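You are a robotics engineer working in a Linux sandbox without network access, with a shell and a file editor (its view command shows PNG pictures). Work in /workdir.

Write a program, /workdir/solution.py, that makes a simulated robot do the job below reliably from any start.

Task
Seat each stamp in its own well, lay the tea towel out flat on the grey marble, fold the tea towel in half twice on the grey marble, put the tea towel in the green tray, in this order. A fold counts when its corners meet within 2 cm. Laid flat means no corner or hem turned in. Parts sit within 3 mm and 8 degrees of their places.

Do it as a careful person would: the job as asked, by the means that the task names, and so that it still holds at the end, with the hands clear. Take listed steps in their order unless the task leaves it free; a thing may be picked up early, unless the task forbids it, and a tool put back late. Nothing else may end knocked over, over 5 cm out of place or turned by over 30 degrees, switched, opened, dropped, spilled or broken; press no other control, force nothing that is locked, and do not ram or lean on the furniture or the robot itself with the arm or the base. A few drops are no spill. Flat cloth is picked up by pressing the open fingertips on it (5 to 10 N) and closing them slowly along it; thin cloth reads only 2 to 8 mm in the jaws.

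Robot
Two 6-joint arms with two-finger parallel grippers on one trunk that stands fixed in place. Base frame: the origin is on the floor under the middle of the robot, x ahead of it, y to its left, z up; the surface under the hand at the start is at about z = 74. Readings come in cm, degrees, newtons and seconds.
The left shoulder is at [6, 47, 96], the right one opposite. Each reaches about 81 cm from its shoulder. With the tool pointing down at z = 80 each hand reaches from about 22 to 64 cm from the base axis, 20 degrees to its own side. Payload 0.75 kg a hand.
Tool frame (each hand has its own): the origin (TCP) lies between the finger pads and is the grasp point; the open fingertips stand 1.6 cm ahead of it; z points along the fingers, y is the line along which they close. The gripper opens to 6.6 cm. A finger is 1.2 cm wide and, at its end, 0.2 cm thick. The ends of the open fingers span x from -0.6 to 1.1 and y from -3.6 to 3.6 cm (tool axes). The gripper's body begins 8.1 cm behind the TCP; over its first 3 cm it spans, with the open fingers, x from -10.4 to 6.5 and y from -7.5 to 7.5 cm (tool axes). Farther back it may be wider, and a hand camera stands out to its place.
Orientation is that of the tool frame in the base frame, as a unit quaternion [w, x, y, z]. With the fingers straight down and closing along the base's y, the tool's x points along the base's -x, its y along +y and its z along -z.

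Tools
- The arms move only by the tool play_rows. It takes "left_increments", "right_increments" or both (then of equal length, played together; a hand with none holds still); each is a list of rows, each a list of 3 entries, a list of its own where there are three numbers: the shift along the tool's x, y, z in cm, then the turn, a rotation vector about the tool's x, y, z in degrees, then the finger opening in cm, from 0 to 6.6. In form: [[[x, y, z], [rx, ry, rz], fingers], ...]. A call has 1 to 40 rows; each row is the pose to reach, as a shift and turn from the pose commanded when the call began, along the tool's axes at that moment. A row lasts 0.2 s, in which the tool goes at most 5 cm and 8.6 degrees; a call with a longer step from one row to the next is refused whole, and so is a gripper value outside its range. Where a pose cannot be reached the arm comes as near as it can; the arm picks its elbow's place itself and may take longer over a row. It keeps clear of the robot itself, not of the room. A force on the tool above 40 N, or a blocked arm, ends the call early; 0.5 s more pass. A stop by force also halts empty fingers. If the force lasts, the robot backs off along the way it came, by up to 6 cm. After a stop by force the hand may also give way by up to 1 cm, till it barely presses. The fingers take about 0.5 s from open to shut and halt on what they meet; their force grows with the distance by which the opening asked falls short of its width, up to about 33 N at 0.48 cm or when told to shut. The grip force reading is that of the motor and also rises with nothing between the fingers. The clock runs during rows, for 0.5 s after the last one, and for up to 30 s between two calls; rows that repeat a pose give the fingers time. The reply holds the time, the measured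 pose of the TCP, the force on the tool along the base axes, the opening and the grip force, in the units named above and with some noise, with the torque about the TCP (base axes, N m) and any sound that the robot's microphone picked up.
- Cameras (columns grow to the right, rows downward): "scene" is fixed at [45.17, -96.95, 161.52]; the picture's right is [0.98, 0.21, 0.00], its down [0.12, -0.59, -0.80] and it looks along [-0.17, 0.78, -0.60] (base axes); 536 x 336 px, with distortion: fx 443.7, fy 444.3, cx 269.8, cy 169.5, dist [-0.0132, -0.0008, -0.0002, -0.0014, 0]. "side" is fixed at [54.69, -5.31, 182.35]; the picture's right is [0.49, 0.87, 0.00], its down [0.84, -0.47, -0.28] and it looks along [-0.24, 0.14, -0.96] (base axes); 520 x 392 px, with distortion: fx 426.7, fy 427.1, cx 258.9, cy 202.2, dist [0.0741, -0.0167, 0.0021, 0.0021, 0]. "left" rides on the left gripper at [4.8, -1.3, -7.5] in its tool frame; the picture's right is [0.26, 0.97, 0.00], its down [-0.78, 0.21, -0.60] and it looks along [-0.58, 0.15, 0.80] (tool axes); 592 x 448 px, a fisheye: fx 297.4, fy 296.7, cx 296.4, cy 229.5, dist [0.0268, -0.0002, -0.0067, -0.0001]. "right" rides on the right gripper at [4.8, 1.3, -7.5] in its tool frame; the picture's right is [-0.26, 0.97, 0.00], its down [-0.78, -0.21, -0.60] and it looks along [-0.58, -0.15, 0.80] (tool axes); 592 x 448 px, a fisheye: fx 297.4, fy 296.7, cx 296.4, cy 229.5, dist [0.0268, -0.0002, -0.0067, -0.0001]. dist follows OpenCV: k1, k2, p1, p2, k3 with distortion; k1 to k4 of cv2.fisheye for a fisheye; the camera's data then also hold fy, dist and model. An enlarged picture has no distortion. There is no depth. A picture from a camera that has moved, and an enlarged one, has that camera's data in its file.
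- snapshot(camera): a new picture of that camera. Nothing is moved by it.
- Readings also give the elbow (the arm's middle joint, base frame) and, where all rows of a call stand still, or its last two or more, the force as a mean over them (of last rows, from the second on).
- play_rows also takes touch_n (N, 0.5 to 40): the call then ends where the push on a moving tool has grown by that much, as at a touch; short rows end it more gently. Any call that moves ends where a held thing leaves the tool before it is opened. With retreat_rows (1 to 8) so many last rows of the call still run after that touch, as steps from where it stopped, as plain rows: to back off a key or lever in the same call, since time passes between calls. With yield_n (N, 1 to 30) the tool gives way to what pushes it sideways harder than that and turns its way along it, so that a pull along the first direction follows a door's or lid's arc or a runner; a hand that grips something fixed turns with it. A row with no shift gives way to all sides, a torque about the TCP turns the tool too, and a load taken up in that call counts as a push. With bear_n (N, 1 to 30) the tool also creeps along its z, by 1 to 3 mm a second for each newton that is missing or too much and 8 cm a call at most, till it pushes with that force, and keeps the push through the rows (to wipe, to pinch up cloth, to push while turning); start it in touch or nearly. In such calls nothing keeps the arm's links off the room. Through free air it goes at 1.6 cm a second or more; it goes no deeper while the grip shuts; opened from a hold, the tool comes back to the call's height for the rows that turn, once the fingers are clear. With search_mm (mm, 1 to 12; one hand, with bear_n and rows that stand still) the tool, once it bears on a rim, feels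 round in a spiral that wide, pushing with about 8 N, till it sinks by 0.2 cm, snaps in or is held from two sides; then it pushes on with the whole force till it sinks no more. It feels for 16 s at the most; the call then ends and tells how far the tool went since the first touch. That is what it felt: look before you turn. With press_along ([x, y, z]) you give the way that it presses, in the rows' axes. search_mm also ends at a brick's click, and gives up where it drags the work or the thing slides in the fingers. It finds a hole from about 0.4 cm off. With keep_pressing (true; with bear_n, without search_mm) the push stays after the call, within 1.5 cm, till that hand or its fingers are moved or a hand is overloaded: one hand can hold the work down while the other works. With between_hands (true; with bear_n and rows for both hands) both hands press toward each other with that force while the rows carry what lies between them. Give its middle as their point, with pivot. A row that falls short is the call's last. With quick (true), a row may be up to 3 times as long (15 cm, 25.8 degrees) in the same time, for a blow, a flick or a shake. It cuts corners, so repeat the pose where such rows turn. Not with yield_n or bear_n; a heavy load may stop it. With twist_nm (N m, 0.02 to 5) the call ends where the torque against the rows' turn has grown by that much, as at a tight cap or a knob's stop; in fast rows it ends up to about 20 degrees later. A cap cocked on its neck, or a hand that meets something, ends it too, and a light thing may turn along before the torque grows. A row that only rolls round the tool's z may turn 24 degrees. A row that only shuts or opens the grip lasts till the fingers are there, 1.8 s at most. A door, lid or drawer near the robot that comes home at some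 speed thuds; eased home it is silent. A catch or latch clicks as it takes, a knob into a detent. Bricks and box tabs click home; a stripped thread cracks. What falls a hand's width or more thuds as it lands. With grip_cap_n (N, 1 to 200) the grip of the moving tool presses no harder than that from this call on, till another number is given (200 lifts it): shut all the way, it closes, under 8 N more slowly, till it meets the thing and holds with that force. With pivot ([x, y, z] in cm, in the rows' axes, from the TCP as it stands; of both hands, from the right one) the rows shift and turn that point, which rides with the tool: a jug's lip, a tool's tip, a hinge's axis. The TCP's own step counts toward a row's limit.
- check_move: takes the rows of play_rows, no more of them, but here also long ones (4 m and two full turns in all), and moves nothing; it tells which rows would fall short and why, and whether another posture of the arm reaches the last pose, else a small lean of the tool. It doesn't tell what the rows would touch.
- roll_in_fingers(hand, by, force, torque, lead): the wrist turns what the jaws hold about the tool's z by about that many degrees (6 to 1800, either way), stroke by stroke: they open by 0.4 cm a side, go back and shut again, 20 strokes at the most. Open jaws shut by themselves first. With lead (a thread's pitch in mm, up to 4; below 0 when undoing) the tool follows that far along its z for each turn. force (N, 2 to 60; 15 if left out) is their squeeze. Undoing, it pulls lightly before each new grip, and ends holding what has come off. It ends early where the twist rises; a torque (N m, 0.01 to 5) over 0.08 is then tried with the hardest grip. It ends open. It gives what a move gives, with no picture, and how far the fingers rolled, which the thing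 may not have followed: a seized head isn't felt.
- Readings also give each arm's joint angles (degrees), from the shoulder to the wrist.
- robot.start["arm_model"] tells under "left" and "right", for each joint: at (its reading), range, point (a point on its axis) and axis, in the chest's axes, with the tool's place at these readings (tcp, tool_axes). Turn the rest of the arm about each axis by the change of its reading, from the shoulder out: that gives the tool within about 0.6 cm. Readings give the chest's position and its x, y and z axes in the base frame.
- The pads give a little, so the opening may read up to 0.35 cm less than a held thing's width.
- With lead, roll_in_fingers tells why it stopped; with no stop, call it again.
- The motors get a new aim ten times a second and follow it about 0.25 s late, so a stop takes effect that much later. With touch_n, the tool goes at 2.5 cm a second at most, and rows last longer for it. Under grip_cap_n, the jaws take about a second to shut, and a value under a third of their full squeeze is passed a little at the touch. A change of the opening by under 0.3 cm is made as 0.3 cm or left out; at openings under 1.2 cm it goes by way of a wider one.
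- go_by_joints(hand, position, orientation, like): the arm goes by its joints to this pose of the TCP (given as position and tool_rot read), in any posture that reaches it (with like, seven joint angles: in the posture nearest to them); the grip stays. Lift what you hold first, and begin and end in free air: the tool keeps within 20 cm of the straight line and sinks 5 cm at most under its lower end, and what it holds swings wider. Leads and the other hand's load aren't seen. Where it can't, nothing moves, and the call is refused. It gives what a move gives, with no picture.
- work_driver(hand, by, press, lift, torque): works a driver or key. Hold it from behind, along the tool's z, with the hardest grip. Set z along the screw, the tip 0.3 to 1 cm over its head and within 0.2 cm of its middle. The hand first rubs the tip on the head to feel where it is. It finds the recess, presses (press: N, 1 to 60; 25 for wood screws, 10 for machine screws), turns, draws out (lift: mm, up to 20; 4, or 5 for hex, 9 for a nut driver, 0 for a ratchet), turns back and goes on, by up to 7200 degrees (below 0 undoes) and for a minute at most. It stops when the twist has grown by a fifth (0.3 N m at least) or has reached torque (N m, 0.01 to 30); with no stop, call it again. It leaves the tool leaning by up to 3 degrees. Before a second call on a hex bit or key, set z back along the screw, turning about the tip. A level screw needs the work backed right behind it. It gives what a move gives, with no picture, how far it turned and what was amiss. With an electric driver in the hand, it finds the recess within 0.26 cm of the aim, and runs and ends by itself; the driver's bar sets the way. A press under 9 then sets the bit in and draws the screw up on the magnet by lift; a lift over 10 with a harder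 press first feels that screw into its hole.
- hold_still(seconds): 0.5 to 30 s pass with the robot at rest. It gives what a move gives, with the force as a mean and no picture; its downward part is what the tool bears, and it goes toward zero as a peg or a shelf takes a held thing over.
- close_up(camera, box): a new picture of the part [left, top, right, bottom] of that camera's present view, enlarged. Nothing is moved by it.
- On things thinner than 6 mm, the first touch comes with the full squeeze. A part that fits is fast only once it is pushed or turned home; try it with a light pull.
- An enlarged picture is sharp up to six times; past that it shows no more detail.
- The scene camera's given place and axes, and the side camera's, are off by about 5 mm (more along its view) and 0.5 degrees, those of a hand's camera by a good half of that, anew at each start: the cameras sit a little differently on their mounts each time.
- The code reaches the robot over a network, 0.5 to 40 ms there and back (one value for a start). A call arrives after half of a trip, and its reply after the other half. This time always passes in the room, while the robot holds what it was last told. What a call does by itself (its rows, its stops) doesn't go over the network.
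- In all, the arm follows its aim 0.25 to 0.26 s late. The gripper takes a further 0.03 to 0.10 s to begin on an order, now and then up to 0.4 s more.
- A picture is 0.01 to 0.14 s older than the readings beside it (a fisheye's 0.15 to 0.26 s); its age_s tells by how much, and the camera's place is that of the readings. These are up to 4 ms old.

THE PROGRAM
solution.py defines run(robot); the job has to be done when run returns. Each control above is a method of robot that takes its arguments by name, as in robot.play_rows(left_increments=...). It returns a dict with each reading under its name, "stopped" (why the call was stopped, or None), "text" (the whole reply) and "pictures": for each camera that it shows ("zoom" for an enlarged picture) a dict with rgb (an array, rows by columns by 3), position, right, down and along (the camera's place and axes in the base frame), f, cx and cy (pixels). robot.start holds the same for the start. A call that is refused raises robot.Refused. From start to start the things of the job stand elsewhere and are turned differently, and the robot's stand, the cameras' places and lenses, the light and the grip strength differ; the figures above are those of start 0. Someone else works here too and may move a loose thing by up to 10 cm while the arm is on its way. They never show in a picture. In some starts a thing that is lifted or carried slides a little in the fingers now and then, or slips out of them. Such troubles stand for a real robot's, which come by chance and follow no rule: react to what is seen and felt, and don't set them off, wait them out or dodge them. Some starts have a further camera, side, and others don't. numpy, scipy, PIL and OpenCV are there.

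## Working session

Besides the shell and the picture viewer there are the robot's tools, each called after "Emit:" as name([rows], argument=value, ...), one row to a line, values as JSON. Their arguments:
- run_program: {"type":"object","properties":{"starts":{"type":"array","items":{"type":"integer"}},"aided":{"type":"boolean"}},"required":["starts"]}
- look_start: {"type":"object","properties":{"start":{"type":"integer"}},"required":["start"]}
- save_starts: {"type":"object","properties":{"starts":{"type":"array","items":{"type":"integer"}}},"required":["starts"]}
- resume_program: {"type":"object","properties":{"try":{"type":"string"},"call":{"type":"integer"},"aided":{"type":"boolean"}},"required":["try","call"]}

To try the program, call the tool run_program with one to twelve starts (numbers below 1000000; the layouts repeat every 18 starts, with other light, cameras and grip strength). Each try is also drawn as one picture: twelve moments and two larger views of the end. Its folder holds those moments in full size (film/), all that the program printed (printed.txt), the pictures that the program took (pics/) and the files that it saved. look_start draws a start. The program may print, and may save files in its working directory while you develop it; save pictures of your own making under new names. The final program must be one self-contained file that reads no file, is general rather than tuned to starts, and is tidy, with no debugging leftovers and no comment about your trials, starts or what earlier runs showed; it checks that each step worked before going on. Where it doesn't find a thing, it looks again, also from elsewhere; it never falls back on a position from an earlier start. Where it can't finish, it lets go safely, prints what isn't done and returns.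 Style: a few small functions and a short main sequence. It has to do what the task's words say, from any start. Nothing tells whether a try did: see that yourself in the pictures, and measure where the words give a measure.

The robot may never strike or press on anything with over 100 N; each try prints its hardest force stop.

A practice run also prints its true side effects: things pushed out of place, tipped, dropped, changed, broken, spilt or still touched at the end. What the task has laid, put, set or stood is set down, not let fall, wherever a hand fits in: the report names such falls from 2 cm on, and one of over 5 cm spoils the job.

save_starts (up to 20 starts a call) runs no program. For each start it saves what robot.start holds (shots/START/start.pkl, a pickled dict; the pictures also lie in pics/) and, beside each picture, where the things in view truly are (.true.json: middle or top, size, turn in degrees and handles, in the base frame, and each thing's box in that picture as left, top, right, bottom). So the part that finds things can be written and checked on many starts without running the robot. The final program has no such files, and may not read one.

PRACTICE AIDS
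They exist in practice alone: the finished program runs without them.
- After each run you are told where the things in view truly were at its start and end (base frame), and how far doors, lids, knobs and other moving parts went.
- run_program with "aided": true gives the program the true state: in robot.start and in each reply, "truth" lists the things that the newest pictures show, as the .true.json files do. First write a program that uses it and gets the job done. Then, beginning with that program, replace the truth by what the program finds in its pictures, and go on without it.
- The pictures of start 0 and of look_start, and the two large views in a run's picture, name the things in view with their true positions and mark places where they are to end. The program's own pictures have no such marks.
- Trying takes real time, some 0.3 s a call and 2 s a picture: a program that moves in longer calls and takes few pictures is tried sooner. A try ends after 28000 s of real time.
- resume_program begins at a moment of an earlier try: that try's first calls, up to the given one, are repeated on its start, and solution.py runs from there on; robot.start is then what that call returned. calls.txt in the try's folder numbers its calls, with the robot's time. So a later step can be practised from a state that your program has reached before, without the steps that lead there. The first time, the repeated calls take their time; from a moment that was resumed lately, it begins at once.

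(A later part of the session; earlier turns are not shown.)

```bash
cd /workdir; cat dev/src/d_clothsee.py; cat dev/dbg.py; cat dev/uv.py
```

```text
# ---------------------------------------------------------------- seeing marble, tray and towel

MARBLE, TRAY, TRAY_RIM, TRAY_FLOOR = vec(38, 50), vec(27, 20.5), TABLE + 2.2, TABLE + 0.4
LENGTH, WIDTH, BLUE_STRIPE, WHITE_STRIPE = 44.0, 30.2, 3.2, 1.2
WORKTOP = vec(12, -40), vec(72, 80)
SCALE = 6

Corner = namedtuple("Corner", "score place along across sense")


def disc(radius):
    return cv2.getStructuringElement(cv2.MORPH_ELLIPSE, (2 * round(radius * SCALE) + 1,) * 2)


def largest(mask):
    parts, count = ndimage.label(mask)
    return parts == 1 + np.argmax(np.bincount(parts.ravel(), minlength=2)[1:])


def rectangle(places):
    """Middle, size and bearing of the long side of the smallest rectangle round some places."""
    middle, size, angle = cv2.minAreaRect(np.float32(places[:, :2]))
    return vec(*middle), vec(max(size), min(size)), wrap(angle + 90 * (size[1] > size[0]), 180)


def see_marble(picture):
    """Middle of the marble, as the oblong with the best border of grey against wood, and that border's contrast."""
    points = grid(*WORKTOP, TABLE, SCALE)
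    rgb = redraw(picture, points)
    warmth = np.where(rgb.max(2) > 40, np.clip(-blueness(rgb), -0.05, 0.45), 0.15)
    rows, columns = np.int32(MARBLE * SCALE)
    border = np.pad(np.pad(np.zeros((rows - 2 * SCALE, columns - 2 * SCALE)), SCALE, constant_values=-1), SCALE, constant_values=1)
    contrast = cv2.filter2D(warmth, -1, border - border.mean() * np.abs(border) / np.abs(border).mean()) / (border > 0).sum()
    return points[np.unravel_index(contrast.argmax(), contrast.shape)][:2], contrast.max()


def see_tray(picture):
    """Middle, size and bearing of the largest green thing; None if there is none."""
    points = grid(*WORKTOP, TRAY_RIM, SCALE)
    red, green, blue = np.moveaxis(np.log(cv2.GaussianBlur(redraw(picture, points), (0, 0), 1) + np.float32(8)), 2, 0)
    mask = ndimage.binary_opening((green - red > 0.17) & (blue - green < 0.3 * (green - red)), disc(0.2))
    mask &= largest(cv2.dilate(np.uint8(mask), disc(1.5)))
    return rectangle(points[mask]) if mask.sum() > 60 * SCALE ** 2 else None


class Towel:
    """The towel on the worktop, between two corners of a box, as pictures of equal bands of that box show it."""

    def __init__(self, pictures, low, high, height=TABLE):
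        self.points = grid(low, high, height + 0.1, SCALE)
        bands = map(redraw, pictures, np.array_split(self.points, len(pictures)))
        self.rgb = cv2.GaussianBlur(np.vstack(list(bands)), (0, 0), 0.7)
        level = np.log(self.rgb + np.float32(8))
        tint = np.minimum(level[..., 2] - level[..., 0], 3 * (level[..., 2] - level[..., 1]))
        grey = (np.abs(tint) < 0.25) & (self.rgb.min(2) > 40)
        cast, light = (np.median(values[grey]) if grey.any() else 0 for values in (tint, self.rgb.max(2)))
        self.hidden = ndimage.binary_opening((self.rgb.max(2) <= 0.45 * light) & (tint < cast + 0.4), disc(0.4))
        blue = ndimage.binary_opening((tint > cast + 0.25) & (level[..., 1] > level[..., 0]) & ~self.hidden, disc(0.3))
        self.shape = ndimage.binary_fill_holes(largest(cv2.morphologyEx(np.uint8(blue), cv2.MORPH_CLOSE, disc(1.2))))
        self.blue = blue & self.shape
        self.places = self.points[self.shape][:, :2]
        if len(self.places) < 5 * SCALE ** 2:
            raise Trouble("the towel is not where it was expected")
        self.edge = max(cv2.findContours(np.uint8(self.shape), cv2.RETR_EXTERNAL, cv2.CHAIN_APPROX_NONE)[0], key=len)[:, 0, ::-1]
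        self.outline = self.points[tuple(self.edge.T)][:, :2]

    def inner(self):
        """Places well inside of its outline."""
        return self.points[cv2.erode(np.uint8(self.shape), disc(2)) > 0][::7, :2]

    def corners(self):
        """What looks most like corners of its blue part, best first, with the ways along the long and the short side."""
        u, v = np.meshgrid(np.arange(-2.9, 7, 0.4), np.arange(-1.9, 4, 0.4), indexing="ij")
        inside = (u > 0) & (v > 0)
        stripe = inside & (u % (BLUE_STRIPE + WHITE_STRIPE) < BLUE_STRIPE)
        near = np.exp(-np.hypot(u, v) / 4)
        weights = sum(share * part * near / near[part].sum() for share, part in ((1, stripe), (-0.3, inside & ~stripe), (-1.5, ~inside)))
        blue = np.pad(np.float32(self.blue), 9 * SCALE)
        covered = np.pad(np.float32(self.shape | self.hidden), 9 * SCALE, constant_values=1)
        turns, scores = list(itertools.product(range(0, 360, 6), (90, -90))), []
        for angle, side in turns:
            offsets = np.int32(np.round(SCALE * (u[..., None] * way(angle) + v[..., None] * way(angle + side) + 9)))
            scores.append(sum(image[tuple(np.moveaxis(self.edge[:, None] + offsets[part], 2, 0))] @ weights[part]
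                              for image, part in ((blue, inside), (covered, ~inside))))
        scores, places, found = np.array(scores), self.outline, []
        while scores.max() > 0.3:
            turn, spot = np.unravel_index(scores.argmax(), scores.shape)
            found.append(Corner(scores.max(), places[spot], way(turns[turn][0]), way(sum(turns[turn])), turns[turn][1] // 90))
            scores[:, norm(places - places[spot]) < 4] = 0
        return found

    def frame(self, facing=90):
        """Middle and size of the rectangle round its blue part, and the ways along the long and the short side."""
        middle, size, angle = rectangle(self.places)
        angle = wrap(angle - facing, 180) + facing
        return middle, size, way(angle), way(angle - 90)

    def quadrilateral(self, facing=90):
        """Where straight lines along its four sides meet, in order round it, a long side first."""
        middle, size, along, across = self.frame(facing)
        lines = []
        for out, (reach, half) in zip((along, across, -along, -across), itertools.cycle((size / 2, size[::-1] / 2))):
            side = way(bearing(out) + 90)
            depth, place = (self.outline - middle) @ out, (self.outline - middle) @ side
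            near = (depth > max(reach - 4, 0)) & (np.abs(place) < half - 2)
            slope, offset = np.polyfit(place[near], depth[near], 1) if near.sum() > 10 else (0, reach)
            lines.append(np.r_[out - slope * side, offset])
        return np.array([middle + np.linalg.solve([a[:2], b[:2]], [a[2], b[2]]) for a, b in zip(lines, np.roll(lines, -1, 0))])

    def misfit(self, length, width):
        """By how many cm, at worst, it differs from a whole rectangle of this size."""
        tips = self.quadrilateral()
        sides = norm(np.roll(tips, -1, 0) - tips) - [length, width, length, width]
        bulges = [cv2.pointPolygonTest(np.float32(tips), place.tolist(), True) for place in self.outline[::3]]
        return max(np.abs(sides).max() / 1.3, np.abs(bulges).max(), max(norm(self.outline - tip).min() for tip in tips))

    def colours(self, places):
        rows, columns = np.moveaxis((places - self.points[0, 0, :2]) * SCALE, -1, 0).astype(np.float32)
        return np.log(cv2.remap(self.rgb, columns, rows, cv2.INTER_LINEAR) + np.float32(8))

    def hem_end(self):
        """1 if, lying flat, it has its white hem at the left end, else -1."""
        a, b, c, d = self.quadrilateral()
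        unlike = []
        for ends, out in (((a, d), unit(a - b)), ((b, c), unit(b - a))):
            line = np.linspace(*ends, 60)[3:-3, None]
            beyond, stripe = (self.colours(line + np.outer(start + vec(0.4, 0.6, 0.8), out)) for start in (0, -BLUE_STRIPE - WHITE_STRIPE))
            unlike.append(np.abs(beyond - stripe).mean())
        return 1 if unlike[0] < unlike[1] else -1

    def stripe_way(self, point, roughly, within=12):
        """The way in which the stripes run near a point."""
        smooth = cv2.GaussianBlur(np.float32(self.blue), (0, 0), 2)
        slopes = np.gradient(smooth, axis=0) + 1j * np.gradient(smooth, axis=1)
        near = (norm(self.points[..., :2] - point) < within) & (cv2.erode(np.uint8(self.shape), disc(1)) > 0)
        angle = np.degrees(np.angle(-(slopes[near] ** 2).sum())) / 2
        return way(bearing(roughly) + wrap(angle - bearing(roughly), 180))

    def white_stripe(self, point, along):
        """The place on the middle line of the white stripe that is nearest to a point."""
        offsets = self.points[self.blue][:, :2] - point
        phases = offsets[norm(offsets) < 6.6] @ along * 2 * np.pi / (BLUE_STRIPE + WHITE_STRIPE)
        taper = np.cos(norm(offsets[norm(offsets) < 6.6]) / 6.6 * np.pi / 2)
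        return point + along * np.angle(-taper @ np.exp(1j * phases)) * (BLUE_STRIPE + WHITE_STRIPE) / (2 * np.pi)

    def end_of(self, point, out):
        """Where a line from a point leaves it."""
        band = self.places[np.abs((self.places - point) @ way(bearing(out) + 90)) < 2.2]
        if len(band) < 5 * SCALE ** 2:
            raise Trouble("the towel is no longer where it was")
        return point + out * np.percentile((band - point) @ out, 99)
"""dev helpers: logging arms, state save/restore for resume"""
import sys,time,pickle,os,glob
sys.path.insert(0,'/workdir/dev')
import main
from main import *
np.set_printoptions(precision=2,suppress=True,linewidth=200)
T0=time.time()
_call=Arms.call
def call(self,control,**k):
    r=_call(self,control,**k)
    extra=[l for l in r['text'].split('\n') if l and not l.startswith(('time','left_','right_','chest','left joints','right joints','stops so'))]
    if extra: print('   note:',r['time'],control,extra)
    return r
Arms.call=call
def show(a,tag,*hs):
    print(f"[{a.read['time']:.1f}s/{time.time()-T0:.0f}s] {tag}",*[f"{h} at {a.pose(h)[0]} off {a.pose(h)[0]-a.goal(h)[0]} F{a.read[h+'_force']} gap {a.gap(h)} q{a.joints(h).round().astype(int)}" for h in hs])
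def thing(src,name):
    for t in (src.read if isinstance(src,Arms) else src).get('truth') or []:
        if t['name']==name: return t
def keep(name,obj): pickle.dump(obj,open(name+'.pkl','wb'))
def load(run,name): return pickle.load(open(glob.glob(f'/workdir/runs/{run}*/{name}.pkl')[0],'rb'))
def quiet():
    sys.stdout=open('log.txt','w',buffering=1)
def draw(pic,solids,pose,spots=None):
    im=np.array(pic['rgb']).copy()
    if spots is not None:
        for u,v in spots.astype(int): im[v,u]=(0,255,255)
    for s in solids:
        c=project(pic,placed(s,pose)); cv2.polylines(im,[np.int32(cv2.convexHull(np.float32(c))*16)],True,(0,0,0),1,cv2.LINE_AA,4)
    return im
NPIC=[0]
def save(tag,im):
    os.makedirs('dbg',exist_ok=True); NPIC[0]+=1; cv2.imwrite(f'dbg/{NPIC[0]:03d}_{tag}.jpg',np.ascontiguousarray(im[...,::-1])); return NPIC[0]
def short(v):
    if isinstance(v,np.ndarray): return str(v) if v.size<25 else f'array{v.shape}'
    if isinstance(v,(tuple,list)): return '('+', '.join(short(x) for x in v[:8])+')'
    if isinstance(v,Rot): return 'R'
    if isinstance(v,dict): return 'pic' if 'rgb' in v else '{'+', '.join(f'{k}:{short(x)}' for k,x in v.items())+'}'
    if isinstance(v,Arms): return ''
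    if isinstance(v,float): return f'{v:.2f}'
    return str(v)
ARMS=[None]
def trace(*names):
    for n in names:
        def wrapf(f,n):
            def g(*a,**k):
                if a and isinstance(a[0],Arms): ARMS[0]=a[0]
                try: r=f(*a,**k)
                except Trouble as e:
                    print(f'[{ARMS[0].read["time"]:.0f}s] {n} raised',e); raise
                A=ARMS[0]
                print(f'[{A.read["time"] if A else 0:.0f}s/{time.time()-T0:.0f}] {n}{short([x for x in a if isinstance(x,str)])} ->',short(r)); return r
            return g
        setattr(main,n,wrapf(getattr(main,n),n))
def watch_fits():
    _fo=main.fit_outline
    def fo(picture,solids,spots,g,f):
        r=_fo(picture,solids,spots,g,f); n=save('fit',draw(picture,solids,r[0],spots)); keep(f'dbg/{n:03d}',(picture,g,f)); print('     fit',n,r[0],round(r[1],2),'moved',r[0]-g[0]); return r
    main.fit_outline=fo

def watch_moves():
    _lo=Arms.lower_onto
    def lo(s,h,p,R,**k):
        r=_lo(s,h,p,R,**k); print('     lower_onto miss',s.pose(h)[0]-p,s.gap(h)); return r
    Arms.lower_onto=lo
    _ph=main.press_home
    def ph(a,seat,turn):
        r=_ph(a,seat,turn); print('     press_home',r,a.pose('right')[0]-seat,a.read['right_force']); return r
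    main.press_home=ph

# ---- checkpoints for resume_program
def ncalls():
    return NC[0]
NC=[0]
class Counting:
    def __init__(s,robot): s._r=robot; s.start=robot.start; s.Refused=robot.Refused
    def __getattr__(s,n):
        f=getattr(s._r,n)
        def g(**k):
            NC[0]+=1; r=f(**k); LAST[0]=r; return r
        return g
LAST=[None]
def checkpoint(a,tag,**extra):
    a.wait(); st={k:v for k,v in a.__dict__.items() if k!='robot'}
    keep('cp_'+tag,dict(state=st,start=a.robot.start,n=NC[0],extra=extra)); print('CHECKPOINT',tag,'call',NC[0],'time',a.read['time'])
def begin(robot):
    """Arms, and the extras of the checkpoint if this is a resumed run"""
    quiet(); r=Counting(robot)
    if robot.start['time']<0.01: a=Arms(r); ARMS[0]=a; return a,None
    for f in sorted(glob.glob('/workdir/runs/*/cp_*.pkl')):
        c=pickle.load(open(f,'rb')); rd=c['state']['read']
        if abs(rd['time']-robot.start['time'])<0.3 and norm(vec(*rd['left_position'])-robot.start['left_position'])<0.3 and norm(vec(*rd['right_position'])-robot.start['right_position'])<0.3:
            r.start=c['start']; a=Arms(r); a.__dict__.update(c['state']); a.read.update(robot.start); NC[0]=c['n']; ARMS[0]=a; print('resumed',f); return a,dict(c['extra'],tag=f.split('cp_')[1][:-4])
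    raise SystemExit('no checkpoint')
def corners(a):
    t=thing(a,'tea towel'); return None if t is None else np.array(t['own_corners'])
def towel(a,tag=''):
    t=thing(a,'tea towel'); print('   towel',tag,*((t['own_corners'],t['lies_open'],'top',t['top_z']) if t else ['unseen']))
def shot(a,tag,pic):
    n=save(tag,pic['rgb']); keep(f'dbg/{n:03d}_{tag}',dict(pic=pic,towel=thing(a,'tea towel'),truth=a.read.get('truth')))
_look=Arms.look
def look(s,*x,**k):
    p=_look(s,*x,**k)
    if LAST[0] and LAST[0].get('truth'): s.read['truth']=LAST[0]['truth']
    return p
Arms.look=look
def draw_towel(T,C=None,true=None):
    im=T.rgb.copy(); px=lambda p:tuple(np.int32((np.asarray(p)[:2]-T.points[0,0,:2])[::-1]*SCALE).tolist())
    cv2.drawContours(im,cv2.findContours(np.uint8(T.shape),cv2.RETR_EXTERNAL,cv2.CHAIN_APPROX_NONE)[0],-1,(255,255,0),1)
    for s,c,l,w,_ in C or []:
        if s<0.45: continue
        cv2.line(im,px(c),px(c+5*l),(255,0,0),2); cv2.line(im,px(c),px(c+2.5*w),(0,255,0),2); cv2.putText(im,'%d'%(100*s),px(c-2*l-2*w),0,0.45,(0,0,0),1,cv2.LINE_AA)
    for i,c in enumerate([] if true is None else true): cv2.circle(im,px(c),3,(255,0,255),-1)
    return im
def tray(a,tag=''):
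    t=thing(a,'green tray'); print('   tray',tag,t and {k:v for k,v in t.items() if k not in('name','box','size')})
def variant(name):
    os.makedirs('/workdir/locks',exist_ok=True)
    for i in range(99):
        try: os.mkdir(f'/workdir/locks/{name}_{i}'); print('VARIANT',i,time.strftime('%H:%M:%S')); return i
< truncated lines 272-310 >
...,'roll',round(np.degrees(R.apply([0,1,0])[2]),2),'' if c is None else f'nearest c{norm(c-tip).argmin()} {norm(c-tip).min():.1f}',str(c.tolist()).replace(', ',',') if c is not None and i else '')
    after('pinch',pin)
    after('lift',lambda A,a,r:print(r,[A.gap(h) for h in a[1]],tw(A)))
    after('stretch',lambda A,a,r:print(round(r,1),[A.gap(h) for h in HANDS],tw(A)))
    after('trail',lambda A,a,r:print(tw(A)))
    after('carry_edge',lambda A,a,r:print(tw(A)))
    after('take_long_edge',lambda A,a,r:print(r))
    after('tug',lambda A,a,r:print(a[3],tw(A)))
    after('pull_off_tray',lambda A,a,r:print(r,tw(A)))
    after('let_go',lambda A,a,r:print(tw(A)))
    after('take_corner',lambda A,a,r:print(r and (round(r.score,2),r.sense,round(bearing(r.along)))))
    after('find_tray',lambda A,a,r:print(r,(thing(A,'green tray') or {}).get('centre'),(thing(A,'green tray') or {}).get('yaw')))
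    def sv(A,a,r):
        print('sides',norm(np.roll(r.quadrilateral(),-1,0)-r.quadrilateral()),'misfit',round(r.misfit(42.8,30.2),2),round(r.misfit(42.8,15.1),2),'hem',r.hem_end(),tw(A))
    after('survey',sv)
    after('see_folded',lambda A,a,r:print('sides',norm(np.roll(r.quadrilateral(),-1,0)-r.quadrilateral()),'misfit',round(r.misfit(max(a[3]),min(a[3])),2),tw(A),corner_gap(A)))
    after('slide',lambda A,a,r:print(a[2],a[3],tw(A)))
    _i=Towel.__init__
    def init(s,pic,low,high,height=TABLE):
        A=ARMS[0]; n=NPIC[0]+1; os.makedirs('dbg',exist_ok=True); keep(f'dbg/{n:03d}',dict(pic=pic,low=low,high=high,height=height,towel=thing(A,'tea towel')))
        try: _i(s,pic,low,high,height)
        except Trouble: save('none',pic[0]['rgb']); raise
        caller=sys._getframe(1).f_code.co_name
        save(caller,draw_towel(s,s.corners() if caller in('survey','take_corner','take_long_edge') else None,corners(A)))
    Towel.__init__=init
def corner_gap(a):
    c=corners(a); return None if c is None else f'MAX {norm(c[:,None]-c).max():.1f} 01/23 {norm(c[0]-c[1]):.1f} {norm(c[2]-c[3]):.1f} 03/12 {norm(c[0]-c[3]):.1f} {norm(c[1]-c[2]):.1f}'

def watch_carry():
    g0=main.carry
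    def g(a,paths,*x,**k):
        g0(a,paths,*x,**k); t=thing(a,'tea towel'); print('     carried',[(a.pose(h)[0].round(1).tolist(),a.gap(h)) for h in paths],t and str(t['own_corners']).replace(', ',','))
    main.carry=g
def flat_state(a,site,run,n):
    d=pickle.load(open(f'/workdir/runs/{run}/dbg/{n:03d}.pkl','rb')); return Towel(d['pic'],d['low'],d['high'],d['height'])

def st(a,tag): t=thing(a,'tea towel'); print('   ',tag,t and str(t['own_corners']).replace(', ',','),t and t['top_z'],corner_gap(a))
def leaned(p,yaw,lean,toward): R=tool(yaw,lean,toward); return (p-R.apply(TIPS),R,None)
def tips(a,h): p,R=a.goal(h); return p+R.apply(TIPS)
def watch_sink():
    _s=Arms.sink
    def s(a,h,*x,**k):
        r=_s(a,h,*x,**k); print('     sink miss',(a.pose(h)[0]-a.goal(h)[0]).round(2)); return r
    Arms.sink=s
"""fold error parts: python3 dev/uv.py runs/077_start*
fold 1: e = bottom minus top length, s = bottom minus top sideways (+y), at the right / left end
fold 2: d = inner excess bottom/top, m = bottom minus top half length, h = bottom minus top half toward the hems, e' = inner minus outer toward the hems"""
import sys,re,ast,numpy as np
def cs(l):
    m=re.search(r'\[\[.*?\]\]',l); return m and np.array(ast.literal_eval(m[0]))
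def mx(c): return np.linalg.norm(c[:,None]-c,axis=-1).max()
for d in sys.argv[1:]:
    L=open(d+'/log.txt').read().split('\n'); out=d[5:].replace('_start','/'); n=0; flat=None; slid=''
    for l in L:
        if '] survey' in l and cs(l) is not None: flat=cs(l); n=0
        if '] slide' in l: slid='S'
        c=cs(l)
        if c is None: continue
        if '] see_folded' in l and mx(c)>20:
            if n: out+=' (again)'; continue
            n=1; face=np.sign(np.cross(flat[1,:2]-flat[0,:2],flat[2,:2]-flat[1,:2])); hem=np.sign(flat[0,1]-flat[1,1])
            w=c[0,:2]-c[3,:2]+c[1,:2]-c[2,:2]; rightward=abs(w[0])>abs(w[1])
            top=[0,3] if (hem>0) else [1,2]; bot=[1,2] if hem>0 else [0,3]
            w=w/np.linalg.norm(w)
            if rightward: w*=np.sign(w[0]); u=np.array([-w[1],w[0]])
            else: w*=np.sign(w[1]); u=np.array([-w[1],w[0]])
            k=np.argsort(c[top,:2]@w); top=[top[i] for i in k]; bot=[bot[i] for i in k]
            D=(c[bot]-c[top])[:,:2]
            out+=f" f{face:+.0f} h{hem:+.0f} {'R' if rightward else 'O'}{slid:1s} e {D[0]@u:+.1f} {D[1]@u:+.1f} s {D[0]@w:+.1f} {D[1]@w:+.1f} z {c[bot[0],2]-74.1:.1f}/{c[top[0],2]-74.1:.1f} {c[bot[1],2]-74.1:.1f}/{c[top[1],2]-74.1:.1f}"
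        elif n and ('] see_folded' in l or l.strip().startswith('end')):
            end=l.strip().startswith('end')
            u=np.array([0,-1.]) if end else np.array([-1.,0]); v=(np.array([1.,0]) if end else np.array([0,-1.]))*(-1 if rightward else 1)
            b,t=(0,1) if not rightward else (1,0)
            ob,ib,it,ot=(c[i,:2] for i in (top[b],bot[b],bot[t],top[t]))
            out+=f" | {'tray' if end else 'F2'} d {(ib-ob)@u:+.1f} {(it-ot)@u:+.1f} m {(ob+ib-it-ot)@u/2:+.1f} h {(ob+ib-it-ot)@v/2:+.1f} e' {(ib-ob)@v:+.1f} {(it-ot)@v:+.1f} MAX {mx(c[:,:2]):.1f}/{mx(c):.1f}"
    if n: print(out)
```

```bash
cd /workdir; python3 -W ignore dev/uv.py runs/077_start* runs/079_start*; ls runs/079_start91/dbg | grep jpg | tail -12;  ls runs/079_start92/dbg | grep jpg | tail -12; grep -h "note:" runs/079_start*/log.txt | sed 's/note: [0-9.]* //' | cut -c1-200 | sed 's/[0-9.]\+/N/g' | sort | uniq -c | sort -rn | head -20
```

```text
077/75 f+1 h+1 OS e -0.2 -0.0 s -0.0 +0.9 z 0.8/1.2 0.0/0.4 (again) | F2 d +1.1 +1.4 m -0.1 h -0.4 e' -0.9 -1.1 MAX 1.8/2.0 | tray d +0.7 +1.3 m +0.2 h -0.4 e' -0.9 -1.1 MAX 1.8/2.0
077/76 f+1 h+1 OS e -0.3 +0.1 s -0.1 +0.4 z 1.0/1.1 0.0/0.3 (again) | F2 d +1.3 +0.6 m +0.8 h -0.7 e' -1.2 -0.1 MAX 2.2/2.3 | tray d +1.1 +0.7 m +0.9 h -0.6 e' -1.3 +0.0 MAX 2.2/2.3
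077/78 f+1 h+1 OS e -0.8 -0.0 s -0.3 +0.3 z 0.6/0.1 0.1/0.2 | F2 d +1.3 +0.5 m -0.8 h +1.5 e' -0.5 +0.1 MAX 2.4/2.4 | tray d +1.2 +0.7 m -0.4 h +1.4 e' -0.5 +0.1 MAX 2.1/2.1
077/81 f-1 h+1 OS e -2.4 -0.1 s -1.8 -1.6 z 0.5/0.0 0.0/0.7 | F2 d +3.9 -1.6 m -1.4 h +1.2 e' -1.7 +0.3 MAX 4.7/4.9 | tray d +3.6 -1.5 m -0.7 h +1.4 e' -1.9 +0.0 MAX 4.1/4.3
077/82 f-1 h+1 OS e -1.3 -0.3 s -2.0 -2.1 z 0.7/0.0 0.0/0.7 | F2 d +3.9 -1.7 m -0.3 h -0.7 e' -1.8 -0.3 MAX 4.3/4.3 | tray d +3.6 -1.6 m +0.4 h -0.9 e' -1.6 -0.4 MAX 3.9/3.9
077/86 f+1 h+1 OS e -1.3 +0.2 s -0.5 -0.6 z 1.3/0.5 0.3/0.4 | F2 d +1.8 +0.1 m -0.2 h -0.6 e' -1.5 +0.3 MAX 2.3/2.3 | tray d +1.5 +0.2 m +0.3 h -0.5 e' -1.5 +0.2 MAX 2.1/2.1
077/89 f+1 h+1 RS e -1.2 -0.3 s -0.7 -0.2 z 0.0/0.0 0.0/0.1 | F2 d +0.6 +1.7 m +1.5 h -2.0 e' -0.3 -1.8 MAX 4.0/4.0 | tray d +0.4 +2.0 m +1.7 h -2.2 e' -0.6 -2.3 MAX 4.7/4.7
079/46 f+1 h+1 O  e -0.4 -0.4 s -0.4 +0.9 z 0.0/0.1 0.0/0.1 | F2 d +1.6 +1.4 m -1.5 h +1.4 e' -0.7 -0.7 MAX 3.7/3.7 | tray d +1.3 +1.5 m -0.9 h +1.0 e' -0.6 -0.7 MAX 2.9/2.9
079/48 f+1 h+1 O  e +0.1 -0.4 s +0.7 +1.6 z 0.7/0.7 0.0/0.1
079/49 f-1 h-1 O  e -0.5 +0.3 s -0.6 -0.8 z 0.6/0.0 0.0/0.0 | F2 d +1.6 +0.6 m +0.4 h -0.5 e' -0.7 -0.7 MAX 1.9/2.1 | tray d +1.2 +0.8 m +0.6 h -0.5 e' -0.6 -0.7 MAX 2.0/2.1
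079/51 f-1 h+1 O  e -1.1 -0.0 s -0.9 -0.1 z 0.3/0.4 0.1/0.8 | F2 d +1.6 +0.0 m -1.0 h -0.9 e' -1.3 -0.7 MAX 2.1/2.1 | tray d +1.6 +0.5 m -0.1 h -1.1 e' -1.0 -0.8 MAX 2.2/2.4
079/91 f+1 h+1 R  e -2.8 -1.2 s +5.5 +0.7 z 0.5/0.6 0.0/0.0 | F2 d +2.0 +0.0 m +0.3 h -2.0 e' -1.2 -2.2 MAX 3.9/4.0 | tray d +0.7 +0.0 m +0.4 h -2.2 e' -1.5 -2.3 MAX 4.2/4.2
079/92 f+1 h+1 R  e -0.3 -1.4 s +0.2 +0.5 z 0.0/0.0 0.5/0.3 | F2 d +2.0 -0.8 m +1.2 h -3.4 e' -1.9 -0.7 MAX 5.0/5.0 | tray d +1.4 -1.2 m -0.0 h -3.1 e' -3.0 +0.0 MAX 4.8/5.0
079/93 f+1 h+1 OS e -0.3 -0.0 s +0.1 +0.8 z 1.5/2.4 0.0/0.2 | F2 d +0.6 +1.4 m -1.1 h +0.9 e' -0.4 -0.7 MAX 2.5/2.5 | tray d +0.4 +1.5 m -0.6 h +0.7 e' -0.5 -0.7 MAX 2.0/2.1
079/95 f+1 h+1 O  e -0.7 -0.2 s +0.2 +0.8 z 0.0/0.0 0.0/0.3
079/97 f+1 h+1 O  e -0.3 +0.0 s -0.3 +0.6 z 0.0/0.7 0.0/0.2 | F2 d +3.2 +0.7 m +1.2 h -1.2 e' -2.0 +0.0 MAX 3.9/3.9 | tray d +3.1 +0.7 m +1.9 h -1.0 e' -1.5 +0.1 MAX 4.2/4.2
002_take_corner.jpg
003_take_tip.jpg
004_take_long_edge.jpg
005_take_corner.jpg
006_survey.jpg
007_take_corner.jpg
008_survey.jpg
009_close_view.jpg
010_close_view.jpg
011_see_folded.jpg
012_see_folded.jpg
013_put_in_tray.jpg
003_take_tip.jpg
004_take_long_edge.jpg
005_take_corner.jpg
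006_take_corner.jpg
007_survey.jpg
008_take_corner.jpg
009_survey.jpg
010_close_view.jpg
011_close_view.jpg
012_see_folded.jpg
013_see_folded.jpg
014_put_in_tray.jpg
      6    play_rows ['right hand out of reach, approached as far as the arm can: row N (row N: the arm would meet the other arm; short by N cm and N degrees)']
      5    play_rows ['right hand out of reach, approached as far as the arm can: row N (row N: joint N at its end (N is at the shoulder); short by N cm and N degrees)']
      1    play_rows ['stopped in row N (right hand): the force on the tool passed its limit at N N (the readings are from after the stop); the commanded pose is now the measured one']
```

```bash
cd /workdir; sed -n '/^def watch_cloth/,/^    after(.pinch/p' dev/dbg.py; cat dev/lab.py; cat dev/ed.py; cat dev/build.py; cat dev/mock.py
```

```text
def watch_cloth():
    """log the towel steps with the truth"""
    def after(name,f):
        g0=getattr(main,name)
        def g(*a,**k):
            A=a[0]
            try: r=g0(*a,**k)
            except Trouble as e: print(f'[{A.read["time"]:.0f}s] {name} raised',e); raise
            print(f'[{A.read["time"]:.0f}s/{time.time()-T0:.0f}] {name}',*[x for x in a if isinstance(x,str)],end=' '); f(A,a,r); return r
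        setattr(main,name,g)
    def tw(A):
        t=thing(A,'tea towel'); return 'unseen' if t is None else f"{t['own_corners']} {t['lies_open']} top {t['top_z']}".replace(', ',',')
    SPOT={}
    def cd(A,a,r): SPOT[a[1]]=(a[2],a[4]); print('spot',a[2].round(1),'yaw',round(yaw_of(a[3])),'z miss',round(tips_of(A.pose(a[1]))[2]-74,1))
    after('come_down',cd)
    def pin(A,a,r):
        for i,h in enumerate(a[1]):
            p,R=A.pose(h); tip=p+R.apply(TIPS); c=corners(A)
            print(('[%ds/0] pinch '%A.read['time'] if i else '')+h,'spot',SPOT[h][0].round(1),'miss',(tip-at(SPOT[h][0],74)).round(1),'lean',round(np.degrees(np.arccos(-R.apply([0,0,1])[2]))),'w',SPOT[h][1],'gap',A.gap(h),'roll',round(np.degrees(R.apply([0,1,0])[2]),2),'' if c is None else f'nearest c{norm(c-tip).argmin()} {norm(c-tip).min():.1f}',str(c.tolist()).replace(', ',',') if c is not None and i else '')
    after('pinch',pin)
import sys,cv2,numpy as np
sys.path.insert(0,'/workdir/dev'); from mont import mont
ims=[]
for f in sys.argv[3:]:
    im=cv2.imread(f)[...,::-1].copy(); im=cv2.resize(im,None,fx=float(sys.argv[2]),fy=float(sys.argv[2]),interpolation=cv2.INTER_CUBIC); cv2.putText(im,f.split('start')[1].split('/')[0]+'/'+f.split('/')[-1][:3],(2,14),0,0.5,(255,0,0),2); ims.append(im)
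mont(ims,cols=int(sys.argv[1]))
def sub(f,a,b):
    s=open(f).read(); assert s.count(a)==1,(f,a,s.count(a)); open(f,'w').write(s.replace(a,b))
def between(f,a,b,new):
    s=open(f).read(); i=s.index(a); j=s.index(b,i) if b else len(s); open(f,'w').write(s[:i]+new+s[j:])
A,B,C,D,E,F,G=['dev/src/'+n+'.py' for n in('a_core','b_stampsee','c_stamps','d_clothsee','e_cloth','f_fold','g_run')]
import glob
open('/workdir/dev/main.py','w').write('\n\n'.join(open(f).read() for f in sorted(glob.glob('/workdir/dev/src/*.py'))))
"""kinematic dry run of the cloth motions"""
import sys; sys.path.insert(0,'/workdir/dev')
import main,pickle
from main import *
np.set_printoptions(precision=1,suppress=True,linewidth=200)
def keepout(h,p):
    z=p[2]
    need=np.interp(z,[76,80,83,86],[25.3,24.2,22.6,12])
    if h=='left' and p[1]>=36: need=max(need,np.interp(z,[80,86,89,95],[27,22,20,12]))
    return need-p[0]
class Mock(Arms):
    def __init__(s):
        s.grip={h:OPEN for h in HANDS}; s.aim={}; s.sent={}; s.error={h:np.zeros(12) for h in HANDS}; s.sense={h:np.zeros(6) for h in HANDS}; s.read={}; s.moving=False; s.rows=0
        for h in HANDS: p=vec(26,-58*SIGN[h],104); s.aim[h]=s.sent[h]=inverse(h,p,upright(h,p))
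    def joints(s,h): return s.aim[h]
    def motor_pose(s,h): return forward(h,s.sent[h])
    def gap(s,h): return max(s.grip[h],0.3)
    def command(s,h,q,b): return q
    def forget_aim(s,h): pass
    def recover_aim(s,h): pass
    def wait(s,*a): pass
    def check(s,rows):
        who=[f.f_code.co_name for f in (sys._getframe(k) for k in range(2,6) if k<len(__import__('inspect').stack())) if f.f_code.co_name not in('follow','carry','move','shift','<module>','<genexpr>')][:2]
        for h,R in rows.items():
            Q=np.vstack([s.sent[h],np.array(R)[:,:6]]); rm=np.minimum(Q-LIMITS[:,0],LIMITS[:,1]-Q); P=[forward(h,q) for q in Q]
            k,j=np.unravel_index(rm.argmin(),rm.shape)
            if rm.min()<2: print('   LIMIT',who,h,'joint',j+1,round(rm.min(),1),P[k][0])
            ko=[keepout(h,p) for p,_ in P]
            if max(ko)>0: print('   KEEPOUT',who,h,round(max(ko),1),P[np.argmax(ko)][0])
            if len(R)>1 and np.abs(np.diff(Q,axis=0)).max()>40: k=np.abs(np.diff(Q,axis=0)).max(1).argmax(); print('   FLIP',who,h,Q[k],Q[k+1],P[k][0])
            o=OTHER[h]; PO=[forward(o,q) for q in np.array(rows[o])[:,:6]] if o in rows else [forward(o,s.sent[o])]*len(R)
            d=min(norm((p-R_.apply([0,0,10]))-(po-Ro.apply([0,0,10]))) for (p,R_),(po,Ro) in zip(P[1:],PO))
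            if d<19 and h=='left': print('   NEAR',who,round(d,1))
            lean=max(np.degrees(np.arccos(min(1,-R_.apply([0,0,1])[2]))) for _,R_ in P)
            if lean>78: print('   lean',who,h,round(lean))
    def send(s,rows,**k):
        s.check(rows); s.rows+=max(map(len,rows.values()))
        for h in rows: s.sent[h],s.grip[h]=rows[h][-1][:6],rows[h][-1][6]
        return True
    def jump(s,h,p,R):
        q=inverse(h,p,R); s.sent[h]=q; s.check({h:[np.r_[q,0]]}); s.aim[h]=q; return True
    def look(s,*a): return None
def site_for(yc,turn=0):
    s=Site.__new__(Site); s.marble=vec(41,yc); s.tray=vec(40,yc+32.5); s.tray_turn=turn; s.edge=20; s.low=yc-25; s.middle=yc-1.7; return s
class FakeTowel:
    def __init__(s,mid,size,ang=0,cs=()): s.mid,s.size,s.ang,s.cs=mid,vec(*size),ang,cs; s.places=s.outline=box(mid,s.size/2)[:,:2]
    def corners(s): return list(s.cs)
    def inner(s): return s.places
    def frame(s,f=90): return s.mid,s.size,way(f),way(f-90)
    def white_hem(s,c): return 1
    def hem_end(s): return 1
    def white_stripe(s,p,a): return p
    def stripe_way(s,p,r,w=0): return unit(r)
    def end_of(s,p,o): return p+o*(np.max((s.places-p)@o))
    def quadrilateral(s,f=90):
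        a,c=way(f)*s.size.max()/2,way(f-90)*s.size.min()/2; return np.array([s.mid+a+c,s.mid-a+c,s.mid-a-c,s.mid+a-c])
def C(p,ang,sense): return Corner(0.9,vec(*p),way(ang),way(ang+90*sense),sense)
NEXT=[]
def take_corner(arms,site,hand,near,reach,suits=lambda c:True,grip=long_hem_grip):
    c=NEXT.pop(0)
    if c is None: view_from_above(arms,hand,near,89+reach/2); return None
    view_from_above(arms,hand,near,89+reach/2); g=reach_for(site,hand,*grip(c,3.4))
    if not g or not suits(c): print('   NOGRIP',hand,c.place,bool(g),near); NEXT.insert(0,c); return None
    pick_up(arms,hand,*g,3.4); return c
main.take_corner=take_corner
main.overlook=lambda a,h,pts,yaw=0:a.jump(h,at(pts.mean(0)-[12,0,0],105),upright(h,at(pts.mean(0)-[12,0,0],105),15*SIGN[h]+yaw))
def take_tip(a,s,near):
    view_from_above(a,'right',near,95); p=vec(32,near[1]+1); pick_up(a,'right',*reach_for(s,'right',p,heading('right',p)),3.4,0.3)
main.take_tip=take_tip
def take_fold(a,s,t,h,n):
    p=vec(38,s.marble[1]+18) if h=='left' else vec(38,7); g=reach_for(s,h,p,heading(h,p))
    a.jump(h,*tips_at(h,at(p,88))[:2]); return pick_up(a,h,*g,5.5,1.4)
main.take_fold=take_fold
if __name__=='__main__':
  for yc in (15,25,5):
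    print('yc',yc); a=Mock(); s=site_for(yc); low=s.low; lane=np.clip(low+3,-8,-2)
    A=C((40.5,yc-9-3*(yc==5)),35,1); B=C((31,low+13),58,-1)
    main.Towel=lambda *k:FakeTowel(vec(40,yc),(20,36),cs=[B])
    NEXT[:]=[A,B]; a=Mock()
    try: open_further(a,s,FakeTowel(vec(40,yc+1),(4,30),cs=[A])); print('  left over',len(NEXT))
    except Trouble as e: print('TROUBLE',e)
    for near in (1,0):
        x=27 if near else 56; E=[C((x,low+44),-90,1 if near else -1),C((x,low+1.5),90,-1 if near else 1)]
        print('  edge',near); NEXT[:]=E[::-1]; a=Mock()
        try: open_further(a,s,FakeTowel(vec(40,yc+1),(4,30),cs=E))
        except (Trouble,Exception) as e: print('TROUBLE',repr(e))
    print('  shake'); a=Mock(); shake_out(a,s,None)
    if yc==15: main.slide=globals().setdefault('SL',main.slide); print('  tray'); a=Mock(); main.survey=lambda *k:None; pull_off_tray(a,s,FakeTowel(vec(42,23),(1,20)))
    print('  folds'); a=Mock(); a.park('right')
    main.close_view=lambda a,h,p:(view_from_above(a,h,p,88),FakeTowel(p,(4.4,4.4)))[1]
    main.on_middle=lambda t,p,o,h:p
    ENDS={'right':vec(29.3,s.middle-0.9),'left':vec(55.3,s.middle)}
    main.middle_line=lambda t,h:dict(ENDS)
    SL=globals().setdefault('SL',main.slide); TG=globals().setdefault('TG',main.tug)
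    def sl(a,hand,end,shift): SL(a,hand,end,shift); ENDS[hand]=ENDS[hand]+shift; print('   slide',hand,shift)
    def tg(a,site,c,shift): NEXT[:]=[C(c,90,-1)]; TG(a,site,c,shift); ENDS['right']=vec(32,13.5); ENDS['left']=vec(56.3,23); print('   tug',c,shift)
    main.slide=sl; main.tug=tg; TL=globals().setdefault('TL',main.take_line); main.take_line=lambda a,s,e,f,y,*k:(print('   line',e,f,round(y)),TL(a,s,e,f,y,*k),print('   leans',[round(lean_of(a.goal(h)[1])) for h in HANDS])); FT=FakeTowel(vec(41.8,s.middle),(31,42.8)); main.survey=lambda *k:FT
    main.see_folded=lambda a,s,near,size:(a.park('right'),FakeTowel(near,size))[1]
    main.find_tray=lambda a,n:(n,0); main.Towel=lambda *k:None
    try:
        half,facing,hem=fold_across(a,s,FT); print('   half',half.mid,facing); pk=fold_along(a,s,half,facing,hem); put_in_tray(a,s,pk); print('  ok',pk.mid)
    except Trouble as e: print('TROUBLE',e)
```

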